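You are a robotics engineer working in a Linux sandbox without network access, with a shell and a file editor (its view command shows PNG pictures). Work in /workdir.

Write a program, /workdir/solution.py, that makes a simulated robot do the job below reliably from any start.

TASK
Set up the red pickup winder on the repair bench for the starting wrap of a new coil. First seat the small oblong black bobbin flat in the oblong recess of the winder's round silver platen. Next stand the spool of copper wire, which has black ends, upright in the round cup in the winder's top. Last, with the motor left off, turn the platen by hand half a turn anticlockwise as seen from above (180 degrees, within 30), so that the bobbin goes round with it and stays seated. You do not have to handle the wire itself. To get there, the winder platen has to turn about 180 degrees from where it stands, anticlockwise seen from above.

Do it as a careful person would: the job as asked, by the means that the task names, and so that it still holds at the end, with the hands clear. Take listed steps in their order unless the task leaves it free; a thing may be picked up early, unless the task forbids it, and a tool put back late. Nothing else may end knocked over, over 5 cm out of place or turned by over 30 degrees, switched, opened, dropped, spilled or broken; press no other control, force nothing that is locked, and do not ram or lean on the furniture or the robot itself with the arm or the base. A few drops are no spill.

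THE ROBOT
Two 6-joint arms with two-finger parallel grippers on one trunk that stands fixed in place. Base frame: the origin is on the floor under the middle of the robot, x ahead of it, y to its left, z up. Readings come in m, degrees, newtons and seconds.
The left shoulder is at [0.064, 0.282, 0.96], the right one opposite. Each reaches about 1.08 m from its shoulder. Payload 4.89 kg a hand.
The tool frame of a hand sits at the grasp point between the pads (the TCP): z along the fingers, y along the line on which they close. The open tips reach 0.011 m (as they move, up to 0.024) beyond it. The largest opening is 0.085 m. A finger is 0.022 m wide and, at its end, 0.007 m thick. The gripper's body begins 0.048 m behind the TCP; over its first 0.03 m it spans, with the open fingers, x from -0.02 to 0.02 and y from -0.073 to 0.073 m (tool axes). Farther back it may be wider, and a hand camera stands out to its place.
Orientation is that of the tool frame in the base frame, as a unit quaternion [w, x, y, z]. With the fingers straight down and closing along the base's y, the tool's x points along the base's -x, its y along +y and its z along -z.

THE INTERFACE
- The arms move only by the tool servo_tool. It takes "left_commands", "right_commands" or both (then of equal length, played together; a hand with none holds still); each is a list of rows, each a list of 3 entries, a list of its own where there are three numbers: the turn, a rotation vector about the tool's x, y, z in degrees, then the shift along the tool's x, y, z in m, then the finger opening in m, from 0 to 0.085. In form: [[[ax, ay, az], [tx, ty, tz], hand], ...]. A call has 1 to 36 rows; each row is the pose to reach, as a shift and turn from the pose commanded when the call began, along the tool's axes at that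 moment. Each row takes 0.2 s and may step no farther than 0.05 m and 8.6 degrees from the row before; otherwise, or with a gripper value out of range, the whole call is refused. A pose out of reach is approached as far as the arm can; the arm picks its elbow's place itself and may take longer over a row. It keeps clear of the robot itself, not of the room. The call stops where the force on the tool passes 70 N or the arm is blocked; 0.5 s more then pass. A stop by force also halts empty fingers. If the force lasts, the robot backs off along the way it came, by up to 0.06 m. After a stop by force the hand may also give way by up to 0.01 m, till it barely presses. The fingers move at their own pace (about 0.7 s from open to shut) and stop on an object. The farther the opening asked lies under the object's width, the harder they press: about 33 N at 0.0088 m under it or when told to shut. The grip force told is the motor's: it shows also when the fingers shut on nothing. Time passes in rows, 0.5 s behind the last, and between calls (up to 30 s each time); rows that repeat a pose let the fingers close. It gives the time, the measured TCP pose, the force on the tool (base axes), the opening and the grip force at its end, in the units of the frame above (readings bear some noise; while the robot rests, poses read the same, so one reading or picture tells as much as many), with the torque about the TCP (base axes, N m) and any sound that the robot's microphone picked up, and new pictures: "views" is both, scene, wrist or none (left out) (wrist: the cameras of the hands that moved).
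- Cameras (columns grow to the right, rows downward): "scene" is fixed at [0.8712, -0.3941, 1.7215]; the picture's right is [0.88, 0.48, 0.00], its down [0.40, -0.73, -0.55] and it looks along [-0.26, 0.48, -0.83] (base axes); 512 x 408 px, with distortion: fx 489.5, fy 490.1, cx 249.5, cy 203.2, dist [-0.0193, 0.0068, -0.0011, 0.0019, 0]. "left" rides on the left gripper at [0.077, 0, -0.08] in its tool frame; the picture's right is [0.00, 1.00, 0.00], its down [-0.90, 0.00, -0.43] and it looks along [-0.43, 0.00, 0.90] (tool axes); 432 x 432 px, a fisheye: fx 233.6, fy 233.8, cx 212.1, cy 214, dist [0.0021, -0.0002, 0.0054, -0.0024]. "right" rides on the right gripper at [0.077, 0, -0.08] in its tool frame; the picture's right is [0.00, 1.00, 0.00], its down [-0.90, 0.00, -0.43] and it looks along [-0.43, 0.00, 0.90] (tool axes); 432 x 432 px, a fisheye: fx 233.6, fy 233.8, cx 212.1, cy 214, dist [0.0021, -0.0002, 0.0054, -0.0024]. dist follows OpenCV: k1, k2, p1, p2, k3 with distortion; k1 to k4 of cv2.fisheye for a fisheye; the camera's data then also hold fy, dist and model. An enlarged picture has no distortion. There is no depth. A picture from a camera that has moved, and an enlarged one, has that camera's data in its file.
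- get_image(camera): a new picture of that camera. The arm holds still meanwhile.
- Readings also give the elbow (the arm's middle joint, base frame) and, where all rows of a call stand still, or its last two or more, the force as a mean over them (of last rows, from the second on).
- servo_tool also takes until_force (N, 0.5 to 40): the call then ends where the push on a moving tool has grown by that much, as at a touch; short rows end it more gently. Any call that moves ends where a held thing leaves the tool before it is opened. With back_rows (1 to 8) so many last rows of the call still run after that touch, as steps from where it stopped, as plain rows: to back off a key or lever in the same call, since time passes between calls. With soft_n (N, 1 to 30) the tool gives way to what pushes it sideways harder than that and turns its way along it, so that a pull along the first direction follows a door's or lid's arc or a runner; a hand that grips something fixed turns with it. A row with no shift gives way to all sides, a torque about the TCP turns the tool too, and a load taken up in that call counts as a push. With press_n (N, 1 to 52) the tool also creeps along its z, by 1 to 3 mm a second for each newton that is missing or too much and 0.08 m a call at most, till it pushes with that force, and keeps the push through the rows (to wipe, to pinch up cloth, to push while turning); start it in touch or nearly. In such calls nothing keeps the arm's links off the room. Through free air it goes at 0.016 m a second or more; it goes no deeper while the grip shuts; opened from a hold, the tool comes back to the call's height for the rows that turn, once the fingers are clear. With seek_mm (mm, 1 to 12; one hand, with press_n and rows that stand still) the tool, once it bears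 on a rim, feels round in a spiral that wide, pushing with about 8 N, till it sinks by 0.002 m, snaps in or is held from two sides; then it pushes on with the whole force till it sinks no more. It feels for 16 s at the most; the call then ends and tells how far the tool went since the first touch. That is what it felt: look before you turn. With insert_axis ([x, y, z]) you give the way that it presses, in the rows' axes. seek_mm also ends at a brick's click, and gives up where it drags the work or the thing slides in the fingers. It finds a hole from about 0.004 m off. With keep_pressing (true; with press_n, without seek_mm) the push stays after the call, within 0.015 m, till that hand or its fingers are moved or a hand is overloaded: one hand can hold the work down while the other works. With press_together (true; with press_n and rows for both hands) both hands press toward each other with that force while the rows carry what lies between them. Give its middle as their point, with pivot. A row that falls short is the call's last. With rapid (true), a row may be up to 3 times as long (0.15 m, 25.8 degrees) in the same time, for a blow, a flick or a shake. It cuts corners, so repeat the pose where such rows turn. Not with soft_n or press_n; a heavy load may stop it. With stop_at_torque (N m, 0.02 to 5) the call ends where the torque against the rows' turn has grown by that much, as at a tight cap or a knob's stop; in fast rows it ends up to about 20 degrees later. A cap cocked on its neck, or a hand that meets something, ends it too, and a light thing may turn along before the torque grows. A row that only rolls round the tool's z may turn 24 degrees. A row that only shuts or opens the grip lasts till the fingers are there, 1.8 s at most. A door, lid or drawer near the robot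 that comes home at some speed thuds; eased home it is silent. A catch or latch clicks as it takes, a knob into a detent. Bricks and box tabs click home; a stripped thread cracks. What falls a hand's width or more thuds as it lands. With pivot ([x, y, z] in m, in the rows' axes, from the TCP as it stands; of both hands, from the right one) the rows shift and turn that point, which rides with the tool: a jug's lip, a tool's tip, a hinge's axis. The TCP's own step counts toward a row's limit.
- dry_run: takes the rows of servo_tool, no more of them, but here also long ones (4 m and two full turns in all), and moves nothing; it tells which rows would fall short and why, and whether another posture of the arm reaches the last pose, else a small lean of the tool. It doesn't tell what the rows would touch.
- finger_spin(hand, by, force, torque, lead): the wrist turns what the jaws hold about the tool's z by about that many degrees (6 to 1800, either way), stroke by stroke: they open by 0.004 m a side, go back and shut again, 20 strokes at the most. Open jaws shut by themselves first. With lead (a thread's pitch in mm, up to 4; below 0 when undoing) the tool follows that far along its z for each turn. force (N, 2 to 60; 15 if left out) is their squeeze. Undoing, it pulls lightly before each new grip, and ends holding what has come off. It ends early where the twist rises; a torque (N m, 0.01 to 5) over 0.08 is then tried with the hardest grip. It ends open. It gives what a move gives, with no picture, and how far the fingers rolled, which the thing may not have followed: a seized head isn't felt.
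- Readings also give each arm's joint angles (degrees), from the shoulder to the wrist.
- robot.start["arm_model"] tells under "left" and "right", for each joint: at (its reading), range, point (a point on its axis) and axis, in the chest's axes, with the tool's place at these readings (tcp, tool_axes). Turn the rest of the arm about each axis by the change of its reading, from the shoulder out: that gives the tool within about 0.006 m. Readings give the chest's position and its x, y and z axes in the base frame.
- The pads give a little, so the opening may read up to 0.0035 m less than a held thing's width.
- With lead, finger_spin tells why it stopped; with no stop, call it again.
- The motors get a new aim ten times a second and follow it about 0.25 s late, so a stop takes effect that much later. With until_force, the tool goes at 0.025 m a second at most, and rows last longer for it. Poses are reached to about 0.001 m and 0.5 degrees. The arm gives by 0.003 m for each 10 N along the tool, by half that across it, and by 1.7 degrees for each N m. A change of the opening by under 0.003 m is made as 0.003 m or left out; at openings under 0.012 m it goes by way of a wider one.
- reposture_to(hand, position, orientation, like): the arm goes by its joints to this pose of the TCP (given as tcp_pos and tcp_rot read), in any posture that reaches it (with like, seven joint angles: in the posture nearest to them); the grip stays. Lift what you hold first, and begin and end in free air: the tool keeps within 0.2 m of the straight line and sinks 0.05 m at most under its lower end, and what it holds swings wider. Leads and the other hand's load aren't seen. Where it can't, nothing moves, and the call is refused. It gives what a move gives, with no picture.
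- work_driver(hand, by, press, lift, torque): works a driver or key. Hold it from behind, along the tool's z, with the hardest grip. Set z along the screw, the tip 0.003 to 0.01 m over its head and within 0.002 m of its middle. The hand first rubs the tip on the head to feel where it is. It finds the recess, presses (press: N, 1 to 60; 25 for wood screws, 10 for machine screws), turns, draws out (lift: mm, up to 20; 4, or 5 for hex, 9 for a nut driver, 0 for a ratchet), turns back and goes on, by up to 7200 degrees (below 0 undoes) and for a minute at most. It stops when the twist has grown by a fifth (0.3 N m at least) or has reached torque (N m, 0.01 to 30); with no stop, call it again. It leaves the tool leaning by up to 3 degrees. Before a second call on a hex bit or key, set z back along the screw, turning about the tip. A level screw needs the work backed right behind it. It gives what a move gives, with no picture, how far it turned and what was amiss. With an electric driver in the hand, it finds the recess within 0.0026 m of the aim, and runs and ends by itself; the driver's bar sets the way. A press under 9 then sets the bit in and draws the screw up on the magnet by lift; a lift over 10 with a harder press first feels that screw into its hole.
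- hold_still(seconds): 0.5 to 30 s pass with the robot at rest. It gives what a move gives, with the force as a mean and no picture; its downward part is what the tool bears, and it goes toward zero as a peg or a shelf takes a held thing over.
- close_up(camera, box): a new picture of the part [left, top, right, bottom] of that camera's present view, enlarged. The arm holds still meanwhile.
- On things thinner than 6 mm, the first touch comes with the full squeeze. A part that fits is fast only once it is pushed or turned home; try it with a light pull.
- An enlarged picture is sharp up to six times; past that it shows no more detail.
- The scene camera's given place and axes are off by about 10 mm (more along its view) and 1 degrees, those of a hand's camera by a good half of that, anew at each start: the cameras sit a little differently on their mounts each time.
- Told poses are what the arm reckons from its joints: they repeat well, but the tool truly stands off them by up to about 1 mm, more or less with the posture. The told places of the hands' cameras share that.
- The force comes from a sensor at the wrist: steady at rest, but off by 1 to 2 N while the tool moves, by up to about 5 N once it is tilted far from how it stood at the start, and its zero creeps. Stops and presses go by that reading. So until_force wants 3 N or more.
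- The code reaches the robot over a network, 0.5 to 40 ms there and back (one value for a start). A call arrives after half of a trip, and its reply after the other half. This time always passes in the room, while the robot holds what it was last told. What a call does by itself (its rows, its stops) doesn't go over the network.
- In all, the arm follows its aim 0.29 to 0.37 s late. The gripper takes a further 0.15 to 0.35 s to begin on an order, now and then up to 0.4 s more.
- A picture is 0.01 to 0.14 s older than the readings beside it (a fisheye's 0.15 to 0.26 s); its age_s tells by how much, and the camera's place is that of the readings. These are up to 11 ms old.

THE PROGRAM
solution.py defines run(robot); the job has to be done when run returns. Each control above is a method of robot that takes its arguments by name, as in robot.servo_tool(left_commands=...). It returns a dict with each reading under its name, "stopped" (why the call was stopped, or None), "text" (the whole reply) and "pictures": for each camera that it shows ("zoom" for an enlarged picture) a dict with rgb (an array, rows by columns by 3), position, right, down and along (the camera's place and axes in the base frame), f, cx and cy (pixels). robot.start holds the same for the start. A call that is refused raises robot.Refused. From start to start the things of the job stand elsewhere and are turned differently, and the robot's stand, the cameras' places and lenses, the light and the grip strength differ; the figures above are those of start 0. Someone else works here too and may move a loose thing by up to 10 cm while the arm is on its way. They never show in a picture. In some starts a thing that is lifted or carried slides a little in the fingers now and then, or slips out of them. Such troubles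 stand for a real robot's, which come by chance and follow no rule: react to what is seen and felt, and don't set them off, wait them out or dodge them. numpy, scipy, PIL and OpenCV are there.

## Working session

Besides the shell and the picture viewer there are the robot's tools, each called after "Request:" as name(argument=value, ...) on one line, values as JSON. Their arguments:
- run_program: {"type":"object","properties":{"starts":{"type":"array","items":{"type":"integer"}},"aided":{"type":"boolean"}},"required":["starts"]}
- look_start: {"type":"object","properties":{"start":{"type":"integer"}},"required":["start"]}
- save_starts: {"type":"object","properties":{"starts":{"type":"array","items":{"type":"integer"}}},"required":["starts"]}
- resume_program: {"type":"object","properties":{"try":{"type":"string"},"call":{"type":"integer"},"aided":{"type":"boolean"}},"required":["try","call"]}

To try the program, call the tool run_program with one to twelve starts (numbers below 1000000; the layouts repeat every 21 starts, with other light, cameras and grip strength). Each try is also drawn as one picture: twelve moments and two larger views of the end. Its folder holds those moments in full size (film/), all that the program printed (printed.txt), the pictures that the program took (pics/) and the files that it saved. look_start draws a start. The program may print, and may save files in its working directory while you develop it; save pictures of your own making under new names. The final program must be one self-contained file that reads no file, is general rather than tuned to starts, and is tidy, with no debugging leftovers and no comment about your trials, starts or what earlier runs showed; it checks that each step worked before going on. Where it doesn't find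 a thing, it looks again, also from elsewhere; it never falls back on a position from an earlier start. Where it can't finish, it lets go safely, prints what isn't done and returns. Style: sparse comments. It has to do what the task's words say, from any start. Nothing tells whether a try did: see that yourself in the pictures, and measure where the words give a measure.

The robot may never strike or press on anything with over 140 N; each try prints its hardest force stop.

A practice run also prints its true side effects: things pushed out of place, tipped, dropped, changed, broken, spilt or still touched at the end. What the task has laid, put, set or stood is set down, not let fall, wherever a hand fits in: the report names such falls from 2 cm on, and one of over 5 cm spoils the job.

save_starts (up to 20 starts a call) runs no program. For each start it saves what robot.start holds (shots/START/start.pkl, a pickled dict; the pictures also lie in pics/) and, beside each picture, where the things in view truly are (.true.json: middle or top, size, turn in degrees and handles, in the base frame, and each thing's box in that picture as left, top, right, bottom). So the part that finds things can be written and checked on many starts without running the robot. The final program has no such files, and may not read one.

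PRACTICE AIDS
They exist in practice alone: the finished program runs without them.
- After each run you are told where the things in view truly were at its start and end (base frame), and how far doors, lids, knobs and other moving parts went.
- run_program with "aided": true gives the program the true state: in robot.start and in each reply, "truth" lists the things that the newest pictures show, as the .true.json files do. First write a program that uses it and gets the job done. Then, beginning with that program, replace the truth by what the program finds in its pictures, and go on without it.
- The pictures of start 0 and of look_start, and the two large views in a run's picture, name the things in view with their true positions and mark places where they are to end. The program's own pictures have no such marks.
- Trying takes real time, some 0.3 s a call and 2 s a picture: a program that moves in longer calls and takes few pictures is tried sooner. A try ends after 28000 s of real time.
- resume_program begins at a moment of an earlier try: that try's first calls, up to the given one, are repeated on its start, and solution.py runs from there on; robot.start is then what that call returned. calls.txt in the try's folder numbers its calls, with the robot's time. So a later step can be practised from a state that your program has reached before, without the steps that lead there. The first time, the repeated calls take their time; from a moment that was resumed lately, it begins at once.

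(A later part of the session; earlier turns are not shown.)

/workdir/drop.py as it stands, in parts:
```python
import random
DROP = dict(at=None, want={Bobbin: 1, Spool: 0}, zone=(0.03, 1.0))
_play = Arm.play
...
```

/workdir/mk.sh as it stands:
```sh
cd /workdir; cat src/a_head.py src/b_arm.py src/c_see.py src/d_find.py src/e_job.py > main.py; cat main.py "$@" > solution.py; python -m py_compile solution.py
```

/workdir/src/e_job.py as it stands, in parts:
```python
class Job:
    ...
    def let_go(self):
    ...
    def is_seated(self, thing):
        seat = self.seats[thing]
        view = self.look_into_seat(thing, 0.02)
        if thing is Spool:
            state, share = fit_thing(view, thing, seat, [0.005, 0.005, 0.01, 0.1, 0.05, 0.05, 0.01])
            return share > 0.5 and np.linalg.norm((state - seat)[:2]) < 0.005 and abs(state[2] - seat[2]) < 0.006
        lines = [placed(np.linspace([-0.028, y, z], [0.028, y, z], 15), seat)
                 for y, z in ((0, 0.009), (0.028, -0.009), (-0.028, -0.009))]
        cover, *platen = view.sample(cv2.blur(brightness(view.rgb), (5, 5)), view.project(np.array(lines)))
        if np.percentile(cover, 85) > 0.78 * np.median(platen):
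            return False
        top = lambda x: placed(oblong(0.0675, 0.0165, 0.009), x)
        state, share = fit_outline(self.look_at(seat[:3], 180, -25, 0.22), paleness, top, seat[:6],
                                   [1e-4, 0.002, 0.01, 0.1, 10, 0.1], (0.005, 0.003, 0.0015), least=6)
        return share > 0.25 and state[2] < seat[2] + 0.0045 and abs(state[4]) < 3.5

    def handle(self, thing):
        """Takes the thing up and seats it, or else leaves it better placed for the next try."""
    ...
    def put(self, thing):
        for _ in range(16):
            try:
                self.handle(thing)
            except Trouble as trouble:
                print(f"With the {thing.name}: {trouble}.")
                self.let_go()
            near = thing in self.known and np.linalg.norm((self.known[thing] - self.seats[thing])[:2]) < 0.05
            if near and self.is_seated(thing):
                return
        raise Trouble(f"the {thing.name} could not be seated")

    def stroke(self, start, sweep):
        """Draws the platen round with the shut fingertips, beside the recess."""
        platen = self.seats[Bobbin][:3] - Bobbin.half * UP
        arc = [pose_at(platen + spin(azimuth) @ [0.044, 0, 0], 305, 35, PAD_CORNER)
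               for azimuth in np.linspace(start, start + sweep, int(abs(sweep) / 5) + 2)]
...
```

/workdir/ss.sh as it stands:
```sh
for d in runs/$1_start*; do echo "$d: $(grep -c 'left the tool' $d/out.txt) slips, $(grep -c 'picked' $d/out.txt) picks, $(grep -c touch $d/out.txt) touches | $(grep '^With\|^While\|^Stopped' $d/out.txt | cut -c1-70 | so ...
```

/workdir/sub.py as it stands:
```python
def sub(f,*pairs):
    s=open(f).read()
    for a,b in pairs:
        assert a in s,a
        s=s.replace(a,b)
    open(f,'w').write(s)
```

```bash
cd /workdir; python - <<'E'
from sub import sub
sub('src/e_job.py',("and abs(state[2] - seat[2]) < 0.006","and -0.004 < state[2] - seat[2] < 0.008"),
("""            try:
                self.handle(thing)
            except Trouble as trouble:
                print(f"With the {thing.name}: {trouble}.")
                self.let_go()
            near = thing in self.known and np.linalg.norm((self.known[thing] - self.seats[thing])[:2]) < 0.05
            if near and self.is_seated(thing):
                return
""","""            near = thing in self.known and np.linalg.norm((self.known[thing] - self.seats[thing])[:2]) < 0.05
            try:
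                if near and self.is_seated(thing):
                    return
                self.handle(thing)
            except Trouble as trouble:
                print(f"With the {thing.name}: {trouble}.")
                self.let_go()
"""))
E
sh mk.sh; awk 'length>120' solution.py | wc -l; awk 'length>125{print FILENAME": "FNR": "length}' src/*.py; wc -l solution.py; python -m pyflakes solution.py 2>&1 | head; grep -n "held" src/e_job.py | head -0; sed -n '/def stroke/,$p' src/e_job.py | head -5; cp -r src src_v2
```

```text
12
src/b_arm.py: 98: 127
src/e_job.py: 83: 126
src/e_job.py: 112: 126
1020 solution.py
python3.13: No module named pyflakes
    def stroke(self, start, sweep):
        """Draws the platen round with the shut fingertips, beside the recess."""
        platen = self.seats[Bobbin][:3] - Bobbin.half * UP
        arc = [pose_at(platen + spin(azimuth) @ [0.044, 0, 0], 305, 35, PAD_CORNER)
               for azimuth in np.linspace(start, start + sweep, int(abs(sweep) / 5) + 2)]
```

```bash
cd /workdir; awk 'length>120{print FILENAME":"FNR": "$0}' src/*.py; sed -i 's/want={Bobbin: 1, Spool: 0}/want={Bobbin: 1, Spool: 1}/' drop.py; sh mk.sh dev.py drop.py
```

```text
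src/b_arm.py:98:         nodes = draw(ends.min(0) - [0.1, 0.15, 0, 0, 0] - spread, ends.max(0) + [0.05, 0.1, 0.12 + 0.04 * room, 0, 0] + spread,
src/b_arm.py:103:                 nodes[100:] = np.where(self.clearance(lower, opening, load)[:, None] > MARGIN + 0.002, lower, nodes[100:])
src/b_arm.py:104:         exits = [raised(ends, height) - [back, 0, 0, 0, 0] for height in (0.02, 0.04, 0.06, 0.1) for back in (0, 0.05, 0.12)]
src/b_arm.py:117:                 cost *= np.mean([self.risk(t * nodes[:, None] + (1 - t) * nodes) for t in np.linspace(0.04, 0.96, 12)], 0)
src/b_arm.py:163:             rows = [[turn.tolist(), shift.tolist(), self.grip] for turn, shift in zip(turns, (part[:, :3] - origin) @ axes)]
src/c_see.py:61:         seen = ((pixels > 2) & (pixels < size - 3)).all(-1) & (np.linalg.norm(pixels - size / 2, axis=-1) < 0.56 * size[0])
src/d_find.py:13:     shifts = (0, 0), (0, 0), (0, 1.5), (0, -1.5), (1.5, 0), (-1.5, 0), (1.5, 1.5), (-1.5, -1.5), (1.5, -1.5), (-1.5, 1.5)
src/d_find.py:109:     lying, score = best((x, match_silhouette(view, parts_of(Bobbin, x), x[:3])[1] + 0.04 * (x[5] != 0)) for x in options)
src/e_job.py:83:             views += [self.look_at(middle, *way, distance) for way in ((120, 10), (180, 15), (225, 25), (270, 35), (310, 50))]
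src/e_job.py:112:         for x, y, level, half in ((-0.25, 0.05, BENCH_TOP, 0.42), (-0.025, -0.06, WINDER_TOP, 0.2), (0, 0, PLATEN_TOP, 0.12)):
src/e_job.py:252:                  for x in np.arange(-0.56, -0.19, 0.03) for y in np.arange(-0.18, 0.25, 0.03) for turn in range(-90, 91, 30)]
src/e_job.py:284:             pads_over_rim = (self.arm.pose[:3] + self.arm.axes @ PAD_CORNER - seat[:3])[2] + thing.half - thing.seat_depth
```

Request:
run_program(starts=[48,49,50,51,52], aided=true)

```text
start 48: the program ran to its end; ended at 343 s after 159 calls; force stops 0; side effects: none; picture: runs/021_start48/film.png
truly, at the start (base frame, m): pickup bobbin middle [0.579, -0.061, 0.829], turned 108.0 degrees; winder platen recess top [0.85, 0.075, 0.893], turned -90.0 degrees; copper wire spool middle [0.504, -0.158, 0.847], turned -156.0 degrees; winder spool cup top [0.875, -0.075, 0.865], turned -90.0 degrees; winder platen middle [0.85, 0.075, 0.89], turned to -0.0 degrees (shut 0.0, open 360.0); cable tester test button middle [0.608, 0.282, 0.868], slid to -0.0 (shut 0.0, open 0.002); rechargeable aa cell middle [0.621, 0.207, 0.848], turned -90.0 degrees; rechargeable aa cell middle [0.621, 0.171, 0.848], turned -90.0 degrees; alkaline aa cell middle [0.621, 0.135, 0.848], turned -90.0 degrees; yellow patch cable first jack middle [0.535, 0.16, 0.827], turned -1.0 degrees; yellow patch cable second jack middle [0.49, 0.16, 0.827], turned -1.0 degrees; six v six valve middle [0.669, 0.149, 0.865], turned -90.0 degrees; el eighty-four valve middle [0.669, 0.178, 0.86], turned -90.0 degrees; nine volt battery middle [0.621, 0.099, 0.846], turned -90.0 degrees; twelve ax seven valve middle [0.669, 0.207, 0.85], turned -90.0 degrees; green patch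 cable middle [0.512, 0.289, 0.823]
truly, at the end (base frame, m): pickup bobbin middle [0.851, 0.075, 0.902], turned -97.0 degrees; winder platen recess top [0.85, 0.075, 0.893], turned 82.0 degrees; copper wire spool middle [0.876, -0.076, 0.892], turned -147.0 degrees; winder spool cup top [0.875, -0.075, 0.865], turned -90.0 degrees; winder platen middle [0.85, 0.075, 0.89], turned to 172.3 degrees (shut 0.0, open 360.0); cable tester test button middle [0.608, 0.282, 0.868], slid to -0.0 (shut 0.0, open 0.002); rechargeable aa cell middle [0.621, 0.207, 0.848], turned -90.0 degrees; rechargeable aa cell middle [0.621, 0.171, 0.848], turned -90.0 degrees; alkaline aa cell middle [0.621, 0.135, 0.848], turned -90.0 degrees; six v six valve middle [0.669, 0.149, 0.865], turned -90.0 degrees; el eighty-four valve middle [0.669, 0.178, 0.86], turned -90.0 degrees; yellow patch cable first jack middle [0.535, 0.16, 0.827], turned -1.0 degrees; twelve ax seven valve middle [0.669, 0.207, 0.85], turned -90.0 degrees; nine volt battery middle [0.621, 0.099, 0.846], turned -90.0 degrees; yellow patch cable second jack middle [0.49, 0.16, 0.827], turned -1.0 degrees; green patch cable middle [0.512, 0.289, 0.823]
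truly, parts that move: winder platen turns from 0 (shut) to 360 (open) degrees: -0 at the start, -0 to 172.5 on the way, 172.3 at the end; cable tester test button slides from 0 (shut) to 2 (open) mm: -0 at the start, -0 to -0 on the way, -0 at the end; pickup winder reset button slides from 0 (shut) to 2 (open) mm: -0 at the start, -0 to -0 on the way, -0 at the end; pickup winder speed knob turns from 0 (shut) to 270 (open) degrees: 0 at the start, 0 to 0.6 on the way, 0.5 at the end; pickup winder run switch turns from -7 (shut) to 7 (open) degrees: -7 at the start, -7 to -7 on the way, -7 at the end; valve tester test button slides from 0 (shut) to 2 (open) mm: -0 at the start, -0 to -0 on the way, -0 at the end; valve tester needle turns from 0 (shut) to 84 (open) degrees: 0 at the start, 0 to 0 on the way, 0 at the end

start 49: the program ran to its end; ended at 398 s after 166 calls; force stops 0; side effects: coil wire tipped; picture: runs/021_start49/film.png
truly, at the start (base frame, m): pickup bobbin middle [0.384, 0.186, 0.829], turned -91.0 degrees; winder platen recess top [0.9, 0.075, 0.893], turned -90.0 degrees; copper wire spool middle [0.41, 0.006, 0.847], turned -153.0 degrees; winder spool cup top [0.925, -0.075, 0.865], turned -90.0 degrees; winder platen middle [0.9, 0.075, 0.89], turned to -0.0 degrees (shut 0.0, open 360.0); cable tester test button middle [0.658, 0.282, 0.868], slid to -0.0 (shut 0.0, open 0.002); green patch cable middle [0.562, 0.289, 0.823]; cable tester middle [0.68, 0.32, 0.842], turned -90.0 degrees; rechargeable aa cell middle [0.671, 0.207, 0.848], turned -90.0 degrees; component tester clamp lever middle [0.705, 0.435, 0.88], turned to 0.0 degrees (shut 0.0, open 70.0); green patch cable second jack middle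 [0.54, 0.41, 0.827], turned -179.0 degrees; green patch cable first jack middle [0.585, 0.41, 0.827], turned -1.0 degrees; rechargeable aa cell middle [0.671, 0.171, 0.848], turned -90.0 degrees; component tester test button middle [0.622, 0.46, 0.851], slid to -0.0 (shut 0.0, open 0.002); yellow patch cable second jack middle [0.54, 0.16, 0.827], turned -1.0 degrees; yellow patch cable first jack middle [0.585, 0.16, 0.827], turned -1.0 degrees
truly, at the end (base frame, m): pickup bobbin middle [0.899, 0.075, 0.902], turned 89.0 degrees; winder platen recess top [0.9, 0.075, 0.893], turned 89.0 degrees; copper wire spool middle [0.926, -0.076, 0.892], turned -163.0 degrees; winder spool cup top [0.925, -0.075, 0.865], turned -90.0 degrees; winder platen middle [0.9, 0.075, 0.89], turned to 178.7 degrees (shut 0.0, open 360.0); cable tester test button middle [0.658, 0.282, 0.868], slid to -0.0 (shut 0.0, open 0.002); rechargeable aa cell middle [0.671, 0.207, 0.848], turned -90.0 degrees; yellow patch cable second jack middle [0.54, 0.16, 0.827], turned -1.0 degrees; rechargeable aa cell middle [0.671, 0.171, 0.848], turned -90.0 degrees; yellow patch cable first jack middle [0.585, 0.16, 0.827], turned -1.0 degrees; alkaline aa cell middle [0.671, 0.135, 0.848], turned -90.0 degrees; green patch cable middle [0.562, 0.289, 0.823]; six v six valve middle [0.719, 0.149, 0.865], turned -90.0 degrees; el eighty-four valve middle [0.719, 0.178, 0.86], turned -90.0 degrees; nine volt battery middle [0.671, 0.099, 0.846], turned -90.0 degrees; twelve ax seven valve middle [0.719, 0.207, 0.85], turned -90.0 degrees
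truly, parts that move: winder platen turns from 0 (shut) to 360 (open) degrees: -0 at the start, -0 to 178.9 on the way, 178.7 at the end; cable tester test button slides from 0 (shut) to 2 (open) mm: -0 at the start, -0 to -0 on the way, -0 at the end; component tester clamp lever turns from 0 (shut) to 70 (open) degrees: 0 at the start, 0 to 0 on the way, 0 at the end; component tester test button slides from 0 (shut) to 2 (open) mm: -0 at the start, -0 to -0 on the way, -0 at the end; pickup winder reset button slides from 0 (shut) to 2 (open) mm: -0 at the start, -0 to -0 on the way, -0 at the end; pickup winder speed knob turns from 0 (shut) to 270 (open) degrees: 0 at the start, 0 to 0 on the way, 0 at the end; pickup winder run switch turns from -7 (shut) to 7 (open) degrees: -7 at the start, -7 to -7 on the way, -7 at the end; valve tester test button slides from 0 (shut) to 2 (open) mm: -0 at the start, -0 to -0 on the way, -0 at the end

start 50: the program ran to its end; ended at 574 s after 268 calls; force stops 0; side effects: none; picture: runs/021_start50/film.png
truly, at the start (base frame, m): pickup bobbin middle [0.412, 0.146, 0.829], turned 108.0 degrees; winder platen recess top [0.9, 0.025, 0.893], turned -90.0 degrees; copper wire spool middle [0.351, -0.198, 0.847], turned -42.0 degrees; winder spool cup top [0.925, -0.125, 0.865], turned -90.0 degrees; winder platen middle [0.9, 0.025, 0.89], turned to -0.0 degrees (shut 0.0, open 360.0); yellow patch cable middle [0.562, -0.012, 0.823]; nine volt battery middle [0.671, 0.013, 0.846], turned -90.0 degrees; pickup winder run switch middle [0.815, -0.145, 0.885], turned to -7.0 degrees (shut -7.0, open 7.0); yellow patch cable second jack middle [0.54, 0.11, 0.827], turned -1.0 degrees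; nine volt battery middle [0.671, 0.049, 0.846], turned -90.0 degrees; pickup winder speed knob middle [0.82, -0.075, 0.888], turned to 0.0 degrees (shut 0.0, open 270.0); wah inductor middle [0.719, 0.012, 0.835], turned -90.0 degrees; yellow patch cable first jack middle [0.585, 0.11, 0.827], turned -1.0 degrees; cable tester test button middle [0.658, 0.232, 0.868], slid to -0.0 (shut 0.0, open 0.002); green patch cable middle [0.562, 0.239, 0.823]; pickup winder reset button middle [0.805, -0.005, 0.883], slid to -0.0 (shut 0.0, open 0.002)
truly, at the end (base frame, m): pickup bobbin middle [0.898, 0.026, 0.902], turned -88.0 degrees; winder platen recess top [0.9, 0.025, 0.893], turned 92.0 degrees; copper wire spool middle [0.925, -0.127, 0.892], turned -18.0 degrees; winder spool cup top [0.925, -0.125, 0.865], turned -90.0 degrees; winder platen middle [0.9, 0.025, 0.89], turned to 182.2 degrees (shut 0.0, open 360.0); cable tester test button middle [0.658, 0.232, 0.868], slid to -0.0 (shut 0.0, open 0.002); green patch cable middle [0.562, 0.239, 0.823]; rechargeable aa cell middle [0.671, 0.157, 0.848], turned -90.0 degrees; rechargeable aa cell middle [0.671, 0.121, 0.848], turned -90.0 degrees; yellow patch cable second jack middle [0.54, 0.11, 0.827], turned -1.0 degrees; yellow patch cable first jack middle [0.585, 0.11, 0.827], turned -1.0 degrees; cable tester middle [0.68, 0.27, 0.842], turned -90.0 degrees; alkaline aa cell middle [0.671, 0.085, 0.848], turned -90.0 degrees; el eighty-four valve middle [0.719, 0.128, 0.86], turned -90.0 degrees; twelve ax seven valve middle [0.719, 0.157, 0.85], turned -90.0 degrees; six v six valve middle [0.719, 0.099, 0.865], turned -90.0 degrees
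truly, parts that move: winder platen turns from 0 (shut) to 360 (open) degrees: -0 at the start, -0.1 to 182.3 on the way, 182.2 at the end; pickup winder run switch turns from -7 (shut) to 7 (open) degrees: -7 at the start, -7 to -7 on the way, -7 at the end; pickup winder speed knob turns from 0 (shut) to 270 (open) degrees: 0 at the start, 0 to 0 on the way, 0 at the end; cable tester test button slides from 0 (shut) to 2 (open) mm: -0 at the start, -0 to -0 on the way, -0 at the end; pickup winder reset button slides from 0 (shut) to 2 (open) mm: -0 at the start, -0 to -0 on the way, -0 at the end; valve tester test button slides from 0 (shut) to 2 (open) mm: -0 at the start, -0 to -0 on the way, -0 at the end; valve tester needle turns from 0 (shut) to 84 (open) degrees: 0 at the start, 0 to 0 on the way, 0 at the end; component tester test button slides from 0 (shut) to 2 (open) mm: -0 at the start, -0 to -0 on the way, -0 at the end

start 51: the program ran to its end; ended at 226 s after 110 calls; force stops 0; side effects: none; picture: runs/021_start51/film.png
truly, at the start (base frame, m): pickup bobbin middle [0.321, -0.115, 0.829], turned -67.0 degrees; winder platen recess top [0.85, 0.025, 0.893], turned -90.0 degrees; copper wire spool middle [0.422, 0.051, 0.847], turned 43.0 degrees; winder spool cup top [0.875, -0.125, 0.865], turned -90.0 degrees; winder platen middle [0.85, 0.025, 0.89], turned to -0.0 degrees (shut 0.0, open 360.0); cable tester test button middle [0.608, 0.232, 0.868], slid to -0.0 (shut 0.0, open 0.002); rechargeable aa cell middle [0.621, 0.157, 0.848], turned -90.0 degrees; rechargeable aa cell middle [0.621, 0.121, 0.848], turned -90.0 degrees; alkaline aa cell middle [0.621, 0.085, 0.848], turned -90.0 degrees;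 six v six valve middle [0.669, 0.099, 0.865], turned -90.0 degrees; el eighty-four valve middle [0.669, 0.128, 0.86], turned -90.0 degrees; yellow patch cable first jack middle [0.535, 0.11, 0.827], turned -1.0 degrees; twelve ax seven valve middle [0.669, 0.157, 0.85], turned -90.0 degrees; yellow patch cable second jack middle [0.49, 0.11, 0.827], turned -1.0 degrees; nine volt battery middle [0.621, 0.049, 0.846], turned -90.0 degrees; green patch cable middle [0.512, 0.239, 0.823]
truly, at the end (base frame, m): pickup bobbin middle [0.684, -0.06, 0.829], turned 100.0 degrees; winder platen recess top [0.85, 0.025, 0.893], turned -90.0 degrees; copper wire spool middle [0.422, 0.051, 0.847], turned 43.0 degrees; winder spool cup top [0.875, -0.125, 0.865], turned -90.0 degrees; winder platen middle [0.85, 0.025, 0.89], turned to -0.0 degrees (shut 0.0, open 360.0); pickup winder run switch middle [0.765, -0.145, 0.885], turned to -7.0 degrees (shut -7.0, open 7.0); pickup winder speed knob middle [0.77, -0.075, 0.888], turned to 0.0 degrees (shut 0.0, open 270.0); pickup winder reset button middle [0.755, -0.005, 0.883], slid to -0.0 (shut 0.0, open 0.002); wah inductor middle [0.669, 0.012, 0.835], turned -90.0 degrees; nine volt battery middle [0.621, 0.013, 0.846], turned -90.0 degrees; pickup winder middle [0.825, -0.035, 0.867], turned -90.0 degrees; two hundred twenty microfarad capacitor middle [0.669, 0.041, 0.837], turned -90.0 degrees; nine volt battery middle [0.621, 0.049, 0.846], turned -90.0 degrees; four hundred seventy microfarad capacitor middle [0.669, 0.07, 0.837], turned -90.0 degrees; six v six valve middle [0.669, 0.099, 0.865], turned -90.0 degrees; alkaline aa cell middle [0.621, 0.085, 0.848], turned -90.0 degrees
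truly, parts that move: winder platen turns from 0 (shut) to 360 (open) degrees: -0 at the start, -0 to -0 on the way, -0 at the end; cable tester test button slides from 0 (shut) to 2 (open) mm: -0 at the start, -0 to -0 on the way, -0 at the end; pickup winder reset button slides from 0 (shut) to 2 (open) mm: -0 at the start, -0 to -0 on the way, -0 at the end; pickup winder speed knob turns from 0 (shut) to 270 (open) degrees: 0 at the start, 0 to 0 on the way, 0 at the end; pickup winder run switch turns from -7 (shut) to 7 (open) degrees: -7 at the start, -7 to -7 on the way, -7 at the end; valve tester test button slides from 0 (shut) to 2 (open) mm: -0 at the start, -0 to -0 on the way, -0 at the end; valve tester needle turns from 0 (shut) to 84 (open) degrees: 0 at the start, 0 to 0 on the way, 0 at the end

start 52: the program ran to its end; ended at 390 s after 169 calls; force stops 0; side effects: none; picture: runs/021_start52/film.png
truly, at the start (base frame, m): pickup bobbin middle [0.393, 0.261, 0.829], turned 160.0 degrees; winder platen recess top [0.85, 0.075, 0.893], turned -90.0 degrees; copper wire spool middle [0.226, 0.039, 0.847], turned -166.0 degrees; winder spool cup top [0.875, -0.075, 0.865], turned -90.0 degrees; winder platen middle [0.85, 0.075, 0.89], turned to -0.0 degrees (shut 0.0, open 360.0); cable tester test button middle [0.608, 0.282, 0.868], slid to -0.0 (shut 0.0, open 0.002); component tester clamp lever middle [0.655, 0.435, 0.88], turned to 0.0 degrees (shut 0.0, open 70.0); component tester test button middle [0.572, 0.46, 0.851], slid to -0.0 (shut 0.0, open 0.002); green patch cable second jack middle [0.49, 0.41, 0.827], turned -179.0 degrees; green patch cable first jack middle [0.535, 0.41, 0.827], turned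 -1.0 degrees; pickup winder run switch middle [0.765, -0.095, 0.885], turned to -7.0 degrees (shut -7.0, open 7.0); cable tester middle [0.63, 0.32, 0.842], turned -90.0 degrees; green patch cable middle [0.512, 0.289, 0.823]; rechargeable aa cell middle [0.621, 0.207, 0.848], turned -90.0 degrees; component tester middle [0.61, 0.46, 0.834], turned -90.0 degrees; yellow patch cable middle [0.512, 0.038, 0.823]
truly, at the end (base frame, m): pickup bobbin middle [0.849, 0.075, 0.902], turned -92.0 degrees; winder platen recess top [0.85, 0.075, 0.893], turned 88.0 degrees; copper wire spool middle [0.876, -0.076, 0.892], turned -92.0 degrees; winder spool cup top [0.875, -0.075, 0.865], turned -90.0 degrees; winder platen middle [0.85, 0.075, 0.89], turned to 178.0 degrees (shut 0.0, open 360.0); cable tester test button middle [0.608, 0.282, 0.868], slid to -0.0 (shut 0.0, open 0.002); rechargeable aa cell middle [0.621, 0.207, 0.848], turned -90.0 degrees; rechargeable aa cell middle [0.621, 0.171, 0.848], turned -90.0 degrees; alkaline aa cell middle [0.621, 0.135, 0.848], turned -90.0 degrees; six v six valve middle [0.669, 0.149, 0.865], turned -90.0 degrees; el eighty-four valve middle [0.669, 0.178, 0.86], turned -90.0 degrees; yellow patch cable first jack middle [0.535, 0.16, 0.827], turned -1.0 degrees; twelve ax seven valve middle [0.669, 0.207, 0.85], turned -90.0 degrees; nine volt battery middle [0.621, 0.099, 0.846], turned -90.0 degrees; yellow patch cable second jack middle [0.49, 0.16, 0.827], turned -1.0 degrees; green patch cable middle [0.512, 0.289, 0.823]
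truly, parts that move: winder platen turns from 0 (shut) to 360 (open) degrees: -0 at the start, -0 to 178.2 on the way, 178 at the end; cable tester test button slides from 0 (shut) to 2 (open) mm: -0 at the start, -0 to -0 on the way, -0 at the end; component tester clamp lever turns from 0 (shut) to 70 (open) degrees: 0 at the start, 0 to 0 on the way, 0 at the end; component tester test button slides from 0 (shut) to 2 (open) mm: -0 at the start, -0 to -0 on the way, -0 at the end; pickup winder run switch turns from -7 (shut) to 7 (open) degrees: -7 at the start, -7 to -7 on the way, -7 at the end; pickup winder reset button slides from 0 (shut) to 2 (open) mm: -0 at the start, -0 to -0 on the way, -0 at the end; pickup winder speed knob turns from 0 (shut) to 270 (open) degrees: 0 at the start, 0 to 0 on the way, 0 at the end; valve tester test button slides from 0 (shut) to 2 (open) mm: -0 at the start, -0 to -0 on the way, -0 at the end
```

```bash
cd /workdir; sh ss.sh 021; grep -A4 DROP runs/021*/out.txt | grep -v "not in the fingers" | cut -c6-150
```

```text
runs/021_start48: 0 slips, 6 picks, 4 touches |  1 With the bobbin: the bobbin is not in the fingers.; 1 With the spool: the spool is not in the fingers.; Done. platen 172.3 calls 159 
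runs/021_start49: 0 slips, 5 picks, 3 touches |  1 With the bobbin: the bobbin is not in the fingers.; 1 With the spool: the spool is not in the fingers.; Done. platen 178.7 calls 166 
runs/021_start50: 6 slips, 11 picks, 6 touches |  1 With the bobbin: stopped in row 7 (left hand): the held thing left the; 4 With the bobbin: the bobbin is not in the fingers.; 1 With the spool: the spool is not in the fingers.; Done. platen 182.2 calls 268 
runs/021_start51: 0 slips, 1 picks, 0 touches |  1 Stopped: the bobbin could not be seated.; 1 With the bobbin: the bobbin is not in the fingers.; 1 With the bobbin: the bobbin is not where it was seen.; 14 With the bobbin: the hand has no room at the bobbin.; Not done: seating the bobbin, standing the spool in its cup, turning the platen. platen -0.0 calls 110 
runs/021_start52: 0 slips, 5 picks, 3 touches |  1 With the bobbin: the bobbin is not in the fingers.; 1 With the spool: the spool is not in the fingers.; Done. platen 178.0 calls 169 
021_start48/out.txt:DROP bobbin [-0.147 -0.117  0.029]
021_start48/out.txt-[60] found bobbin roll -0 err [-0.4  1.8 -0. ] dyaw 0.4 tilt 0 at [ 0.673 -0.089  0.829]
021_start48/out.txt-[69] picked bobbin (-90, 0, 20, 0.085) -4.0 0.0675
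021_start48/out.txt-  [71] stop: stopped in row 32 (left hand): the force on the tool changed by as much as was asked; the 

021_start48/out.txt:DROP spool [-0.035 -0.117  0.077]
021_start48/out.txt-[113] spot spool 0.29
021_start48/out.txt-[115] found spool roll -0 err [-0.3  1.1  1.7] dyaw 0.0 tilt 0 at [ 0.773 -0.02   0.923]
021_start48/out.txt-[123] picked spool (315, 0, 50, 0.085) -45.0 0.053

021_start49/out.txt:DROP bobbin [-0.036  0.014  0.057]
021_start49/out.txt-[42] seated bobbin False err [76.5 27.5 12. ] dyaw -3.6 tilt 101 at [0.824 0.047 0.89 ]
021_start49/out.txt-[44] spot bobbin 0.55
021_start49/out.txt-[46] spot bobbin 0.27

021_start49/out.txt:DROP spool [-0.091 -0.111  0.075]
021_start49/out.txt-[120] found spool roll -0 err [ 0.4 -0.7  2. ] dyaw 0.0 tilt 180 at [ 0.667 -0.037  0.847]
021_start49/out.txt-[129] picked spool (75, 0, 50, 0.085) 75.0 0.0528
021_start49/out.txt-[130] hold 0.5 pitch -0.0 [  0.4  -1.  -20.1] 0.0528 err [ 0.5 -1.9  0.6] dyaw 0.0 tilt 180 at [ 0.668 -0.037  0.869]

021_start50/out.txt:DROP bobbin [-0.033  0.014  0.058]
021_start50/out.txt-[43] seated bobbin False err [90.3 14.6 10. ] dyaw -13.7 tilt 122 at [0.811 0.011 0.892]
021_start50/out.txt-[45] spot bobbin 0.40
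021_start50/out.txt-[47] spot bobbin 0.36

021_start50/out.txt:DROP spool [-0.136 -0.114  0.061]
021_start50/out.txt-[224] found spool roll -0 err [0.6 0.5 0. ] dyaw 0.0 tilt 0 at [ 0.412 -0.116  0.847]
021_start50/out.txt-[232] picked spool (300, 0, 50, 0.085) -60.0 0.0528
021_start50/out.txt-[233] hold 0.3 pitch 0.0 [  0.3   1.  -19.5] 0.0528 err [1.7 0.7 0.1] dyaw 0.0 tilt 1 at [ 0.412 -0.116  0.869]

021_start51/out.txt:DROP bobbin [-0.153 -0.104  0.022]
021_start51/out.txt-[42] found bobbin roll 0 err [ 0.2 -0.2 -2. ] dyaw -0.4 tilt 0 at [ 0.673 -0.121  0.829]
021_start51/out.txt-With the bobbin: the bobbin is not where it was seen.
021_start51/out.txt-[54] found bobbin roll -0 err [ 0.9  1.3 -0. ] dyaw -0.2 tilt 0 at [ 0.684 -0.06   0.829]

021_start52/out.txt:DROP bobbin [-0.034  0.014  0.058]
021_start52/out.txt-[50] seated bobbin False err [57.2 20.4  2. ] dyaw 48.3 tilt 17 at [0.793 0.055 0.9  ]
021_start52/out.txt-[52] spot bobbin 0.47
021_start52/out.txt-[54] spot bobbin 0.15

021_start52/out.txt:DROP spool [-0.148 -0.095  0.056]
021_start52/out.txt-[125] found spool roll -0 err [-0.2  0.3  1.9] dyaw 0.0 tilt 0 at [ 0.662 -0.052  0.847]
021_start52/out.txt-[133] picked spool (315, 0, 50, 0.085) -45.0 0.0527
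021_start52/out.txt-[134] hold 0.8 pitch -0.0 [  0.3   0.7 -19.8] 0.0527 err [0.2 0.9 1.2] dyaw 0.0 tilt 1 at [ 0.663 -0.052  0.869]
```

```bash
cd /workdir && ls && cat mk.sh && wc -l src/*.py && cat src/a_head.py src/b_arm.py
```

```text
__pycache__
cal0.py
dev.py
dl.py
drop.py
drop1.py
ex.py
gather.py
geo.py
kin.py
lg.sh
lib0.py
main.py
mk.sh
mont.py
mot0.py
ov.py
pics
pv.py
runs
shots
solution.py
src
src_v1
src_v2
ss.sh
start0
sub.py
t1.py
t10.py
t11.py
t12.py
t12_a.pkl
t12_b.pkl
t13.py
t14.py
t15.py
t16.py
t17.py
t18.py
t19.py
t2.py
t20.py
t21.py
t22.py
t23.py
t24.py
t25.py
t3.py
t4.py
t5.pkl
t5.py
t6.py
t7.py
t8.py
t9.py
t_kin.py
t_mask.py
t_plan.py
t_plan2.py
t_see.py
tip.py
x3.npy
cd /workdir; cat src/a_head.py src/b_arm.py src/c_see.py src/d_find.py src/e_job.py > main.py; cat main.py "$@" > solution.py; python -m py_compile solution.py
  111 src/a_head.py
  185 src/b_arm.py
  200 src/c_see.py
  145 src/d_find.py
  379 src/e_job.py
 1020 total
"""Seat the bobbin in the winder's platen, stand the spool in its cup, turn the platen half a turn.

A pose is (x, y, z, yaw, lean): the camera side of the hand faces yaw, and a positive lean points
the fingers that way too. The left arm does the work and looks with its own camera.
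"""
import functools
import itertools

import cv2
import numpy as np
from scipy.ndimage import gaussian_filter1d
from scipy.optimize import least_squares
from scipy.signal import fftconvolve
from scipy.sparse.csgraph import dijkstra
from scipy.spatial.distance import cdist
from scipy.spatial.transform import Rotation

UP = np.array([0.0, 0.0, 1.0])
OPEN, MARGIN = 0.085, 0.015
SLIPPED = "left the tool"
POSE_SCALE = np.array([1, 1, 1, 0.001, 0.002])
PAD_CORNER = np.array([-0.011, 0.0, 0.024])
CAMERA = np.array([0.077, 0.0, -0.08])
CAMERA_SIGHT = np.array([-0.43, 0.0, 0.903])

BENCH_TOP, WINDER_TOP, PLATEN_TOP, CUP_FLOOR = 0.82, 0.88, 0.893, 0.865
PLATEN_RADIUS, CUP_OFFSET = 0.0555, (0.025, -0.15)

# Boxes (x0, x1, y0, y1, z0, z1, rounding added in x and y) about the platen's axis, in the winder's axes.
BENCH = np.array([[-0.65, 0.18, -0.27, 1.20, 0, BENCH_TOP, 0]])
WINDER = np.array([[-0.125, 0.075, -0.20, 0.085, 0, WINDER_TOP, 0]])
LEADS = np.array([[-0.37, -0.30, -0.12, 0.36, 0, 0.834, 0]])
FITTINGS = np.array([
    [-0.105, -0.07, -0.185, -0.155, 0, 0.893, 0],    # run switch
    [-0.08, -0.08, -0.10, -0.10, 0, 0.897, 0.012],   # speed knob
    [-0.104, -0.086, -0.04, -0.02, 0, 0.888, 0],     # reset button
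    [0.005, 0.005, -0.09, -0.09, 0, 0.915, 0.004],   # wire guide
])
CLUTTER = np.array([
    [-0.255, -0.155, -0.04, 0.16, 0, 0.872, 0],      # tray of parts
    [-0.20, -0.16, 0.055, 0.16, 0, 0.906, 0],        # valves
    [-0.30, -0.16, 0.17, 0.36, 0, 0.900, 0],         # small testers
    [-0.10, 0.08, 0.10, 0.35, 0, 0.905, 0],          # valve tester
    [-0.45, 0.18, 0.36, 1.20, 0, 0.980, 0],          # tall instruments
])
ROOM = np.vstack([
    BENCH, WINDER, FITTINGS, CLUTTER,
    [0, 0, 0, 0, 0, PLATEN_TOP, PLATEN_RADIUS],      # platen
    [-0.016, 0.016, -0.045, 0.045, 0, 0.903, 0],     # rim of the recess
    [0.035, 0.40, -0.25, 1.20, 1.175, 2, 0],         # shelf
    [0.035, 0.40, -0.25, -0.225, 1.13, 2, 0],        # shelf side
    [0.20, 0.60, -2.00, 2.00, 0, 3, 0],              # wall
    [-0.39, -0.28, -0.90, -0.42, 0, 1.09, 0],        # microphone stand
])
# The same in the base frame: beam, mast, left shoulder and the parked right arm.
BODY = np.array([
    [-0.30, 0.19, -0.70, 0.70, 0.00, 0.85, 0],
    [-0.30, 0.09, -0.08, 0.08, 0.00, 2.00, 0],
    [-0.10, 0.16, 0.20, 0.52, 0.00, 1.04, 0],
    [-0.30, 0.16, -0.60, -0.20, 0.00, 1.50, 0],
    [0.00, 0.42, -0.60, -0.34, 1.20, 1.70, 0],
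])


class Trouble(Exception):
    pass


def unit(v):
    return v / np.linalg.norm(v, axis=-1, keepdims=True)


def wrap(degrees, period=360.0):
    return (degrees + period / 2) % period - period / 2


def angle_about(axis, a, b):
    return np.degrees(np.arctan2((np.cross(a, b) * axis).sum(-1), (a * b).sum(-1)))


def spin(yaw):
    return Rotation.from_euler("z", yaw, degrees=True).as_matrix()


def attitude(yaw, lean):
    angles = np.stack(np.broadcast_arrays(yaw, -lean, 180.0), -1)
    return Rotation.from_euler("ZYX", angles, degrees=True).as_matrix()


def pose_at(point, yaw, lean, tool_point=(0.0, 0.0, 0.0)):
    return np.r_[point - attitude(yaw, lean) @ tool_point, yaw, lean]


def raised(pose, height):
    return pose + [0, 0, height, 0, 0]


def between(a, b, step):
    n = int(max(np.linalg.norm((b - a)[:3]) / step, np.linalg.norm((b - a)[3:]) / 6)) + 1
    return np.linspace(a, b, n + 1)[1:]


def hand_spheres(opening):
    """Rows (x, y, z, radius) in the tool frame."""
    side, tip = opening / 2, 0.024 - 0.013 * (opening / OPEN) ** 2.4
    half = [(0.005, side + 0.004, tip - 0.006, 0.007), (-0.005, side + 0.004, tip - 0.006, 0.007),
            (0, side + 0.008, tip - 0.020, 0.013), (0, side + 0.012, tip - 0.036, 0.015),
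            (0, 0.5 * side + 0.032, -0.045, 0.022), (0, 0.2 * side + 0.040, -0.070, 0.024), (0, 0.018, -0.074, 0.032)]
    middle = [(-0.033, 0, -0.095, 0.028), (0.077, 0, -0.085, 0.03)]
    wrist = [(0, 0, z, 0.045) for z in (-0.12, -0.165, -0.21, -0.255)]
    return np.array(half + [(x, -y, z, r) for x, y, z, r in half] + middle + wrist)


class Planner:
    """Reach and clearance of the left arm."""

    def __init__(self, start):
        model = start["arm_model"]["left"]
        joints = [0, 1, 3, 4, 5, 6]
        point = np.array(model["point"])[joints]
        across, link = np.array(model["axis"])[[1, 5]]
        flat = lambda v: np.linalg.norm(v - across * (v @ across))
        self.limits = np.array(model["range"])[joints] + [4, -4]
        self.limits[2] = 11, 152
        self.base = point[0] + start["chest position"]
        self.upper, self.fore = flat(point[2] - point[1]), flat(point[3] - point[2])
        self.link = (point[5] - point[4]) @ link
        self.hand = (model["tcp"] - point[4]) @ np.array(model["tool_axes"][2])
        self.offset = (point[4] - point[0]) @ across
        self.winder = None
        self.loose = []

    def posture(self, poses):
        """Joint angles, tool axes and spheres along the links; NaN where a pose is out of reach."""
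        R = attitude(poses[:, 3], poses[:, 4])
        x, z = R[:, :, 0], R[:, :, 2]
        wrist = poses[:, :3] - self.hand * z - self.base
        with np.errstate(invalid="ignore"):
            heading = np.arctan2(wrist[:, 1], wrist[:, 0]) - np.arcsin(self.offset / np.hypot(*wrist.T[:2]))
            ahead = np.stack([np.cos(heading), np.sin(heading), 0 * heading], 1)
            across = np.cross(UP, ahead)
            link = unit(np.cross(z, across))
            knuckle = wrist - self.link * link
            out, high = (knuckle * ahead).sum(1), knuckle[:, 2]
            bend = np.arccos((out ** 2 + high ** 2 - self.upper ** 2 - self.fore ** 2) / (2 * self.upper * self.fore))
        lift = np.arctan2(out, high) - np.arctan2(self.fore * np.sin(bend), self.upper + self.fore * np.cos(bend))
        pitch = np.degrees(lift + bend) + 90 - angle_about(across, UP, link)
        joints = np.stack([-np.degrees(heading), np.degrees(lift), np.degrees(bend), 100 + wrap(pitch - 100),
                           angle_about(link, -across, z), angle_about(-z, -link, x)], 1)
        elbow = self.upper * (np.sin(lift)[:, None] * ahead + np.cos(lift)[:, None] * UP)
        end = knuckle - self.offset * across
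        links = [elbow * s + self.offset * across for s in (0.3, 0.5, 0.7, 0.9)]
        links += [elbow + (end - elbow) * s for s in np.linspace(0, 1, 7)]
        links += [(end + knuckle) / 2, knuckle, knuckle - 0.02 * link, (knuckle + wrist) / 2]
        return joints, R, np.stack(links, 1) + self.base

    def clearance(self, poses, opening, load=None, fingers=True, leads=True):
        """The least gap to anything at each pose, a joint's stop included; -1 where it is out of reach."""
        joints, R, links = self.posture(poses)
        spheres = hand_spheres(opening)
        if not fingers:
            spheres = spheres[spheres[:, 2] < -0.04]
        own = len(spheres)
        if load is not None:
            spheres = np.vstack([spheres, load])
        hand = poses[:, None, :3] + np.einsum("nij,kj->nki", R, spheres[:, :3])
        centres = np.concatenate([links[:, 4:], hand], 1)
        radii = np.r_[np.full(links.shape[1] - 4, 0.05), spheres[:, 3]]

        def gap(points, sizes, boxes):
            points = points[:, :, None]
            outside = np.maximum(np.maximum(boxes[:, 0:6:2] - points, points - boxes[:, 1:6:2]), 0)
            aside = np.maximum(np.linalg.norm(outside[..., :2], axis=3) - boxes[:, 6], 0)
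            return (np.hypot(aside, outside[..., 2]).min(2) - sizes).min(1)

        gaps = [gap(centres, radii, BODY)]
        pairs = np.linalg.norm(hand[:, :own - 2, None] - links[:, None, :10], axis=3)
        gaps.append((pairs.min(2) - spheres[:own - 2, 3] - 0.05).min(1))
        if self.winder is not None:
            local = (centres - self.winder[0] * [1, 1, 0]) @ spin(self.winder[1])
            gaps.append(gap(local, radii, np.vstack([ROOM, LEADS]) if leads else ROOM))
        for thing in self.loose:
            gaps.append((np.linalg.norm(centres[:, :, None] - thing[:, :3], axis=3) - thing[:, 3]
                         - radii[:, None]).min((1, 2)))
        gaps.append(0.005 * np.minimum(joints - self.limits[:, 0], self.limits[:, 1] - joints).min(1))
        return np.nan_to_num(np.min(gaps, 0), nan=-1.0)

    def unwound(self, pose):
        """The pose with its yaw counted from the heading at which the wrist's roll has its stops."""
        wrist = pose[:3] - self.hand * attitude(*pose[3:])[:, 2] - self.base
        stop = np.degrees(np.arctan2(wrist[1], wrist[0]) - np.arcsin(max(self.offset / np.hypot(*wrist[:2]), -1)))
        return np.r_[pose[:3], stop + (pose[3] - stop) % 360, pose[4]]

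    def over(self, points, boxes, rim=0.0):
        local = ((points[..., :3] - self.winder[0]) @ spin(self.winder[1]))[..., None, :2]
        return ((local > boxes[:, 0:4:2] - rim) & (local < boxes[:, 1:4:2] + rim)).all(-1).any(-1)

    def risk(self, points):
        """A careful carry stays low, and away from other things and the bench's edge."""
        awkward = self.over(points, np.vstack([LEADS, FITTINGS[::3], CLUTTER]), 0.035)
        for thing in self.loose:
            awkward |= np.linalg.norm(points[..., :2] - thing[:, :2].mean(0), axis=-1) < 0.07
        return 1 + 15 * np.maximum(points[..., 2] - BENCH_TOP, 0) + 6 * awkward + 12 * ~self.over(points, BENCH, -0.08)

    def road_map(self, ends, room, opening, load):
        """Free poses around the two ends, the ends first; with a load, most lie as low as they may."""
        draw = np.random.default_rng(room).uniform
        spread = room * np.array([0.06, 0.06, 0, 12, 8 if load is None else 0])
        nodes = draw(ends.min(0) - [0.1, 0.15, 0, 0, 0] - spread, ends.max(0) + [0.05, 0.1, 0.12 + 0.04 * room, 0, 0] + spread,
                     (500 + 300 * room, 5))
        if load is not None:
            for height in np.arange(0.14, -0.01, -0.02):
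                lower = np.c_[nodes[100:, :2], np.full(len(nodes) - 100, ends[:, 2].min() + height), nodes[100:, 3:]]
                nodes[100:] = np.where(self.clearance(lower, opening, load)[:, None] > MARGIN + 0.002, lower, nodes[100:])
        exits = [raised(ends, height) - [back, 0, 0, 0, 0] for height in (0.02, 0.04, 0.06, 0.1) for back in (0, 0.05, 0.12)]
        nodes = np.vstack(exits + [nodes])
        return np.vstack([ends, nodes[self.clearance(nodes, opening, load) > MARGIN][:350]])

    def route(self, start, goal, opening, load=None):
        """Corner poses of a short free way, or None. Edges are checked only once a shortest way uses them."""
        ends = np.array([self.unwound(start), self.unwound(goal)])
        need = np.minimum(self.clearance(ends, opening, load) - 0.002, MARGIN)
        for room in range(4 if need.min() > -0.05 else 0):
            nodes = self.road_map(ends, room, opening, load)
            lengths = cdist(nodes * POSE_SCALE, nodes * POSE_SCALE) + 1e-9
            cost, free = lengths + 0.02, set()
            if load is not None:
                cost *= np.mean([self.risk(t * nodes[:, None] + (1 - t) * nodes) for t in np.linspace(0.04, 0.96, 12)], 0)
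            for _ in range(120):
                before = dijkstra(cost, indices=1, return_predecessors=True)[1]
                if before[0] < 0:
                    break
                way = [0]
                while way[-1] != 1:
                    way.append(before[way[-1]])
                for a, b in set(zip(way, way[1:])) - free:
                    poses = np.vstack([nodes[a], between(nodes[a], nodes[b], 0.012)])
                    lack = np.minimum((cdist(poses[:, :3], ends[:, :3]) * 0.15 + need).min(1), MARGIN)
                    lack -= self.clearance(poses, opening, load)
                    lack[1:][np.abs(np.diff(self.posture(poses)[0], axis=0)).max(1) > 25] = 1
                    if lack.max() < 0:
                        free.add((a, b))
                        continue
                    away = np.linalg.norm((nodes - poses[lack.argmax()]) * POSE_SCALE, axis=1)
                    foot = (away[:, None] ** 2 - away ** 2 + lengths ** 2) / (2 * lengths)
                    passing = away[:, None] ** 2 - foot ** 2 + (foot - np.clip(foot, 0, lengths)) ** 2
                    cost[passing < min(0.005 + lack.max(), 0.04) ** 2] *= 1.3
                    cost[a, b] = cost[b, a] = 0
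                if free.issuperset(zip(way, way[1:])):
                    return nodes[way]
        return None


class Arm:
    def __init__(self, robot, side):
        self.robot, self.side, self.grip = robot, side, OPEN
        self.read(robot.start)

    def read(self, reply):
        w, x, y, z = reply[f"{self.side}_tcp_rot"]
        self.axes = R = Rotation.from_quat([x, y, z, w]).as_matrix()
        yaw = np.degrees(np.arctan2(R[0, 1], -R[1, 1]))
        self.pose = np.r_[reply[f"{self.side}_tcp_pos"], yaw, np.degrees(np.arctan2(R[2, 0], -R[2, 2]))]
        self.opening = reply[f"{self.side}_opening"]
        self.force = np.array(reply[f"{self.side}_force"])

    def play(self, poses, **options):
        """Runs through the poses, one a row; returns why the arm stopped short, or None."""
        origin, axes = self.pose[:3], self.axes
        for first in range(0, len(poses), 36):
            part = np.array(poses[first:first + 36])
            R = attitude(part[:, 3], part[:, 4])
            turns = Rotation.from_matrix(axes.T @ R).as_rotvec(degrees=True)
            rows = [[turn.tolist(), shift.tolist(), self.grip] for turn, shift in zip(turns, (part[:, :3] - origin) @ axes)]
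            reply = self.robot.servo_tool(**{f"{self.side}_commands": rows}, **options)
            self.read(reply)
            if reply["stopped"]:
                return reply["stopped"]
            origin, axes = part[-1, :3], R[-1]
        return "the arm fell short" if np.linalg.norm(self.pose[:3] - origin) > 0.005 else None

    def move(self, *corners, step=0.035, **options):
        poses = [self.pose]
        for corner in corners:
            line = between(poses[-1], np.r_[corner[:3], poses[-1][3] + wrap(corner[3] - poses[-1][3]), corner[4]], step)
            poses += list(line) + [line[-1]]
        return self.play(poses[1:] + poses[-1:] * 2, **options)

    def follow(self, way, step):
        way = way + [0, 0, 0, 360 * round((self.pose[3] - way[0, 3]) / 360), 0]
        lines = [between(a, b, step) for a, b in zip(way, way[1:])]
        return self.play([pose for line in lines for pose in (*line, line[-1])] + [way[-1]] * 2)

        self.grip = opening
        self.read(self.robot.servo_tool(**{f"{self.side}_commands": [[[0, 0, 0], [0, 0, 0], opening]]}))
```

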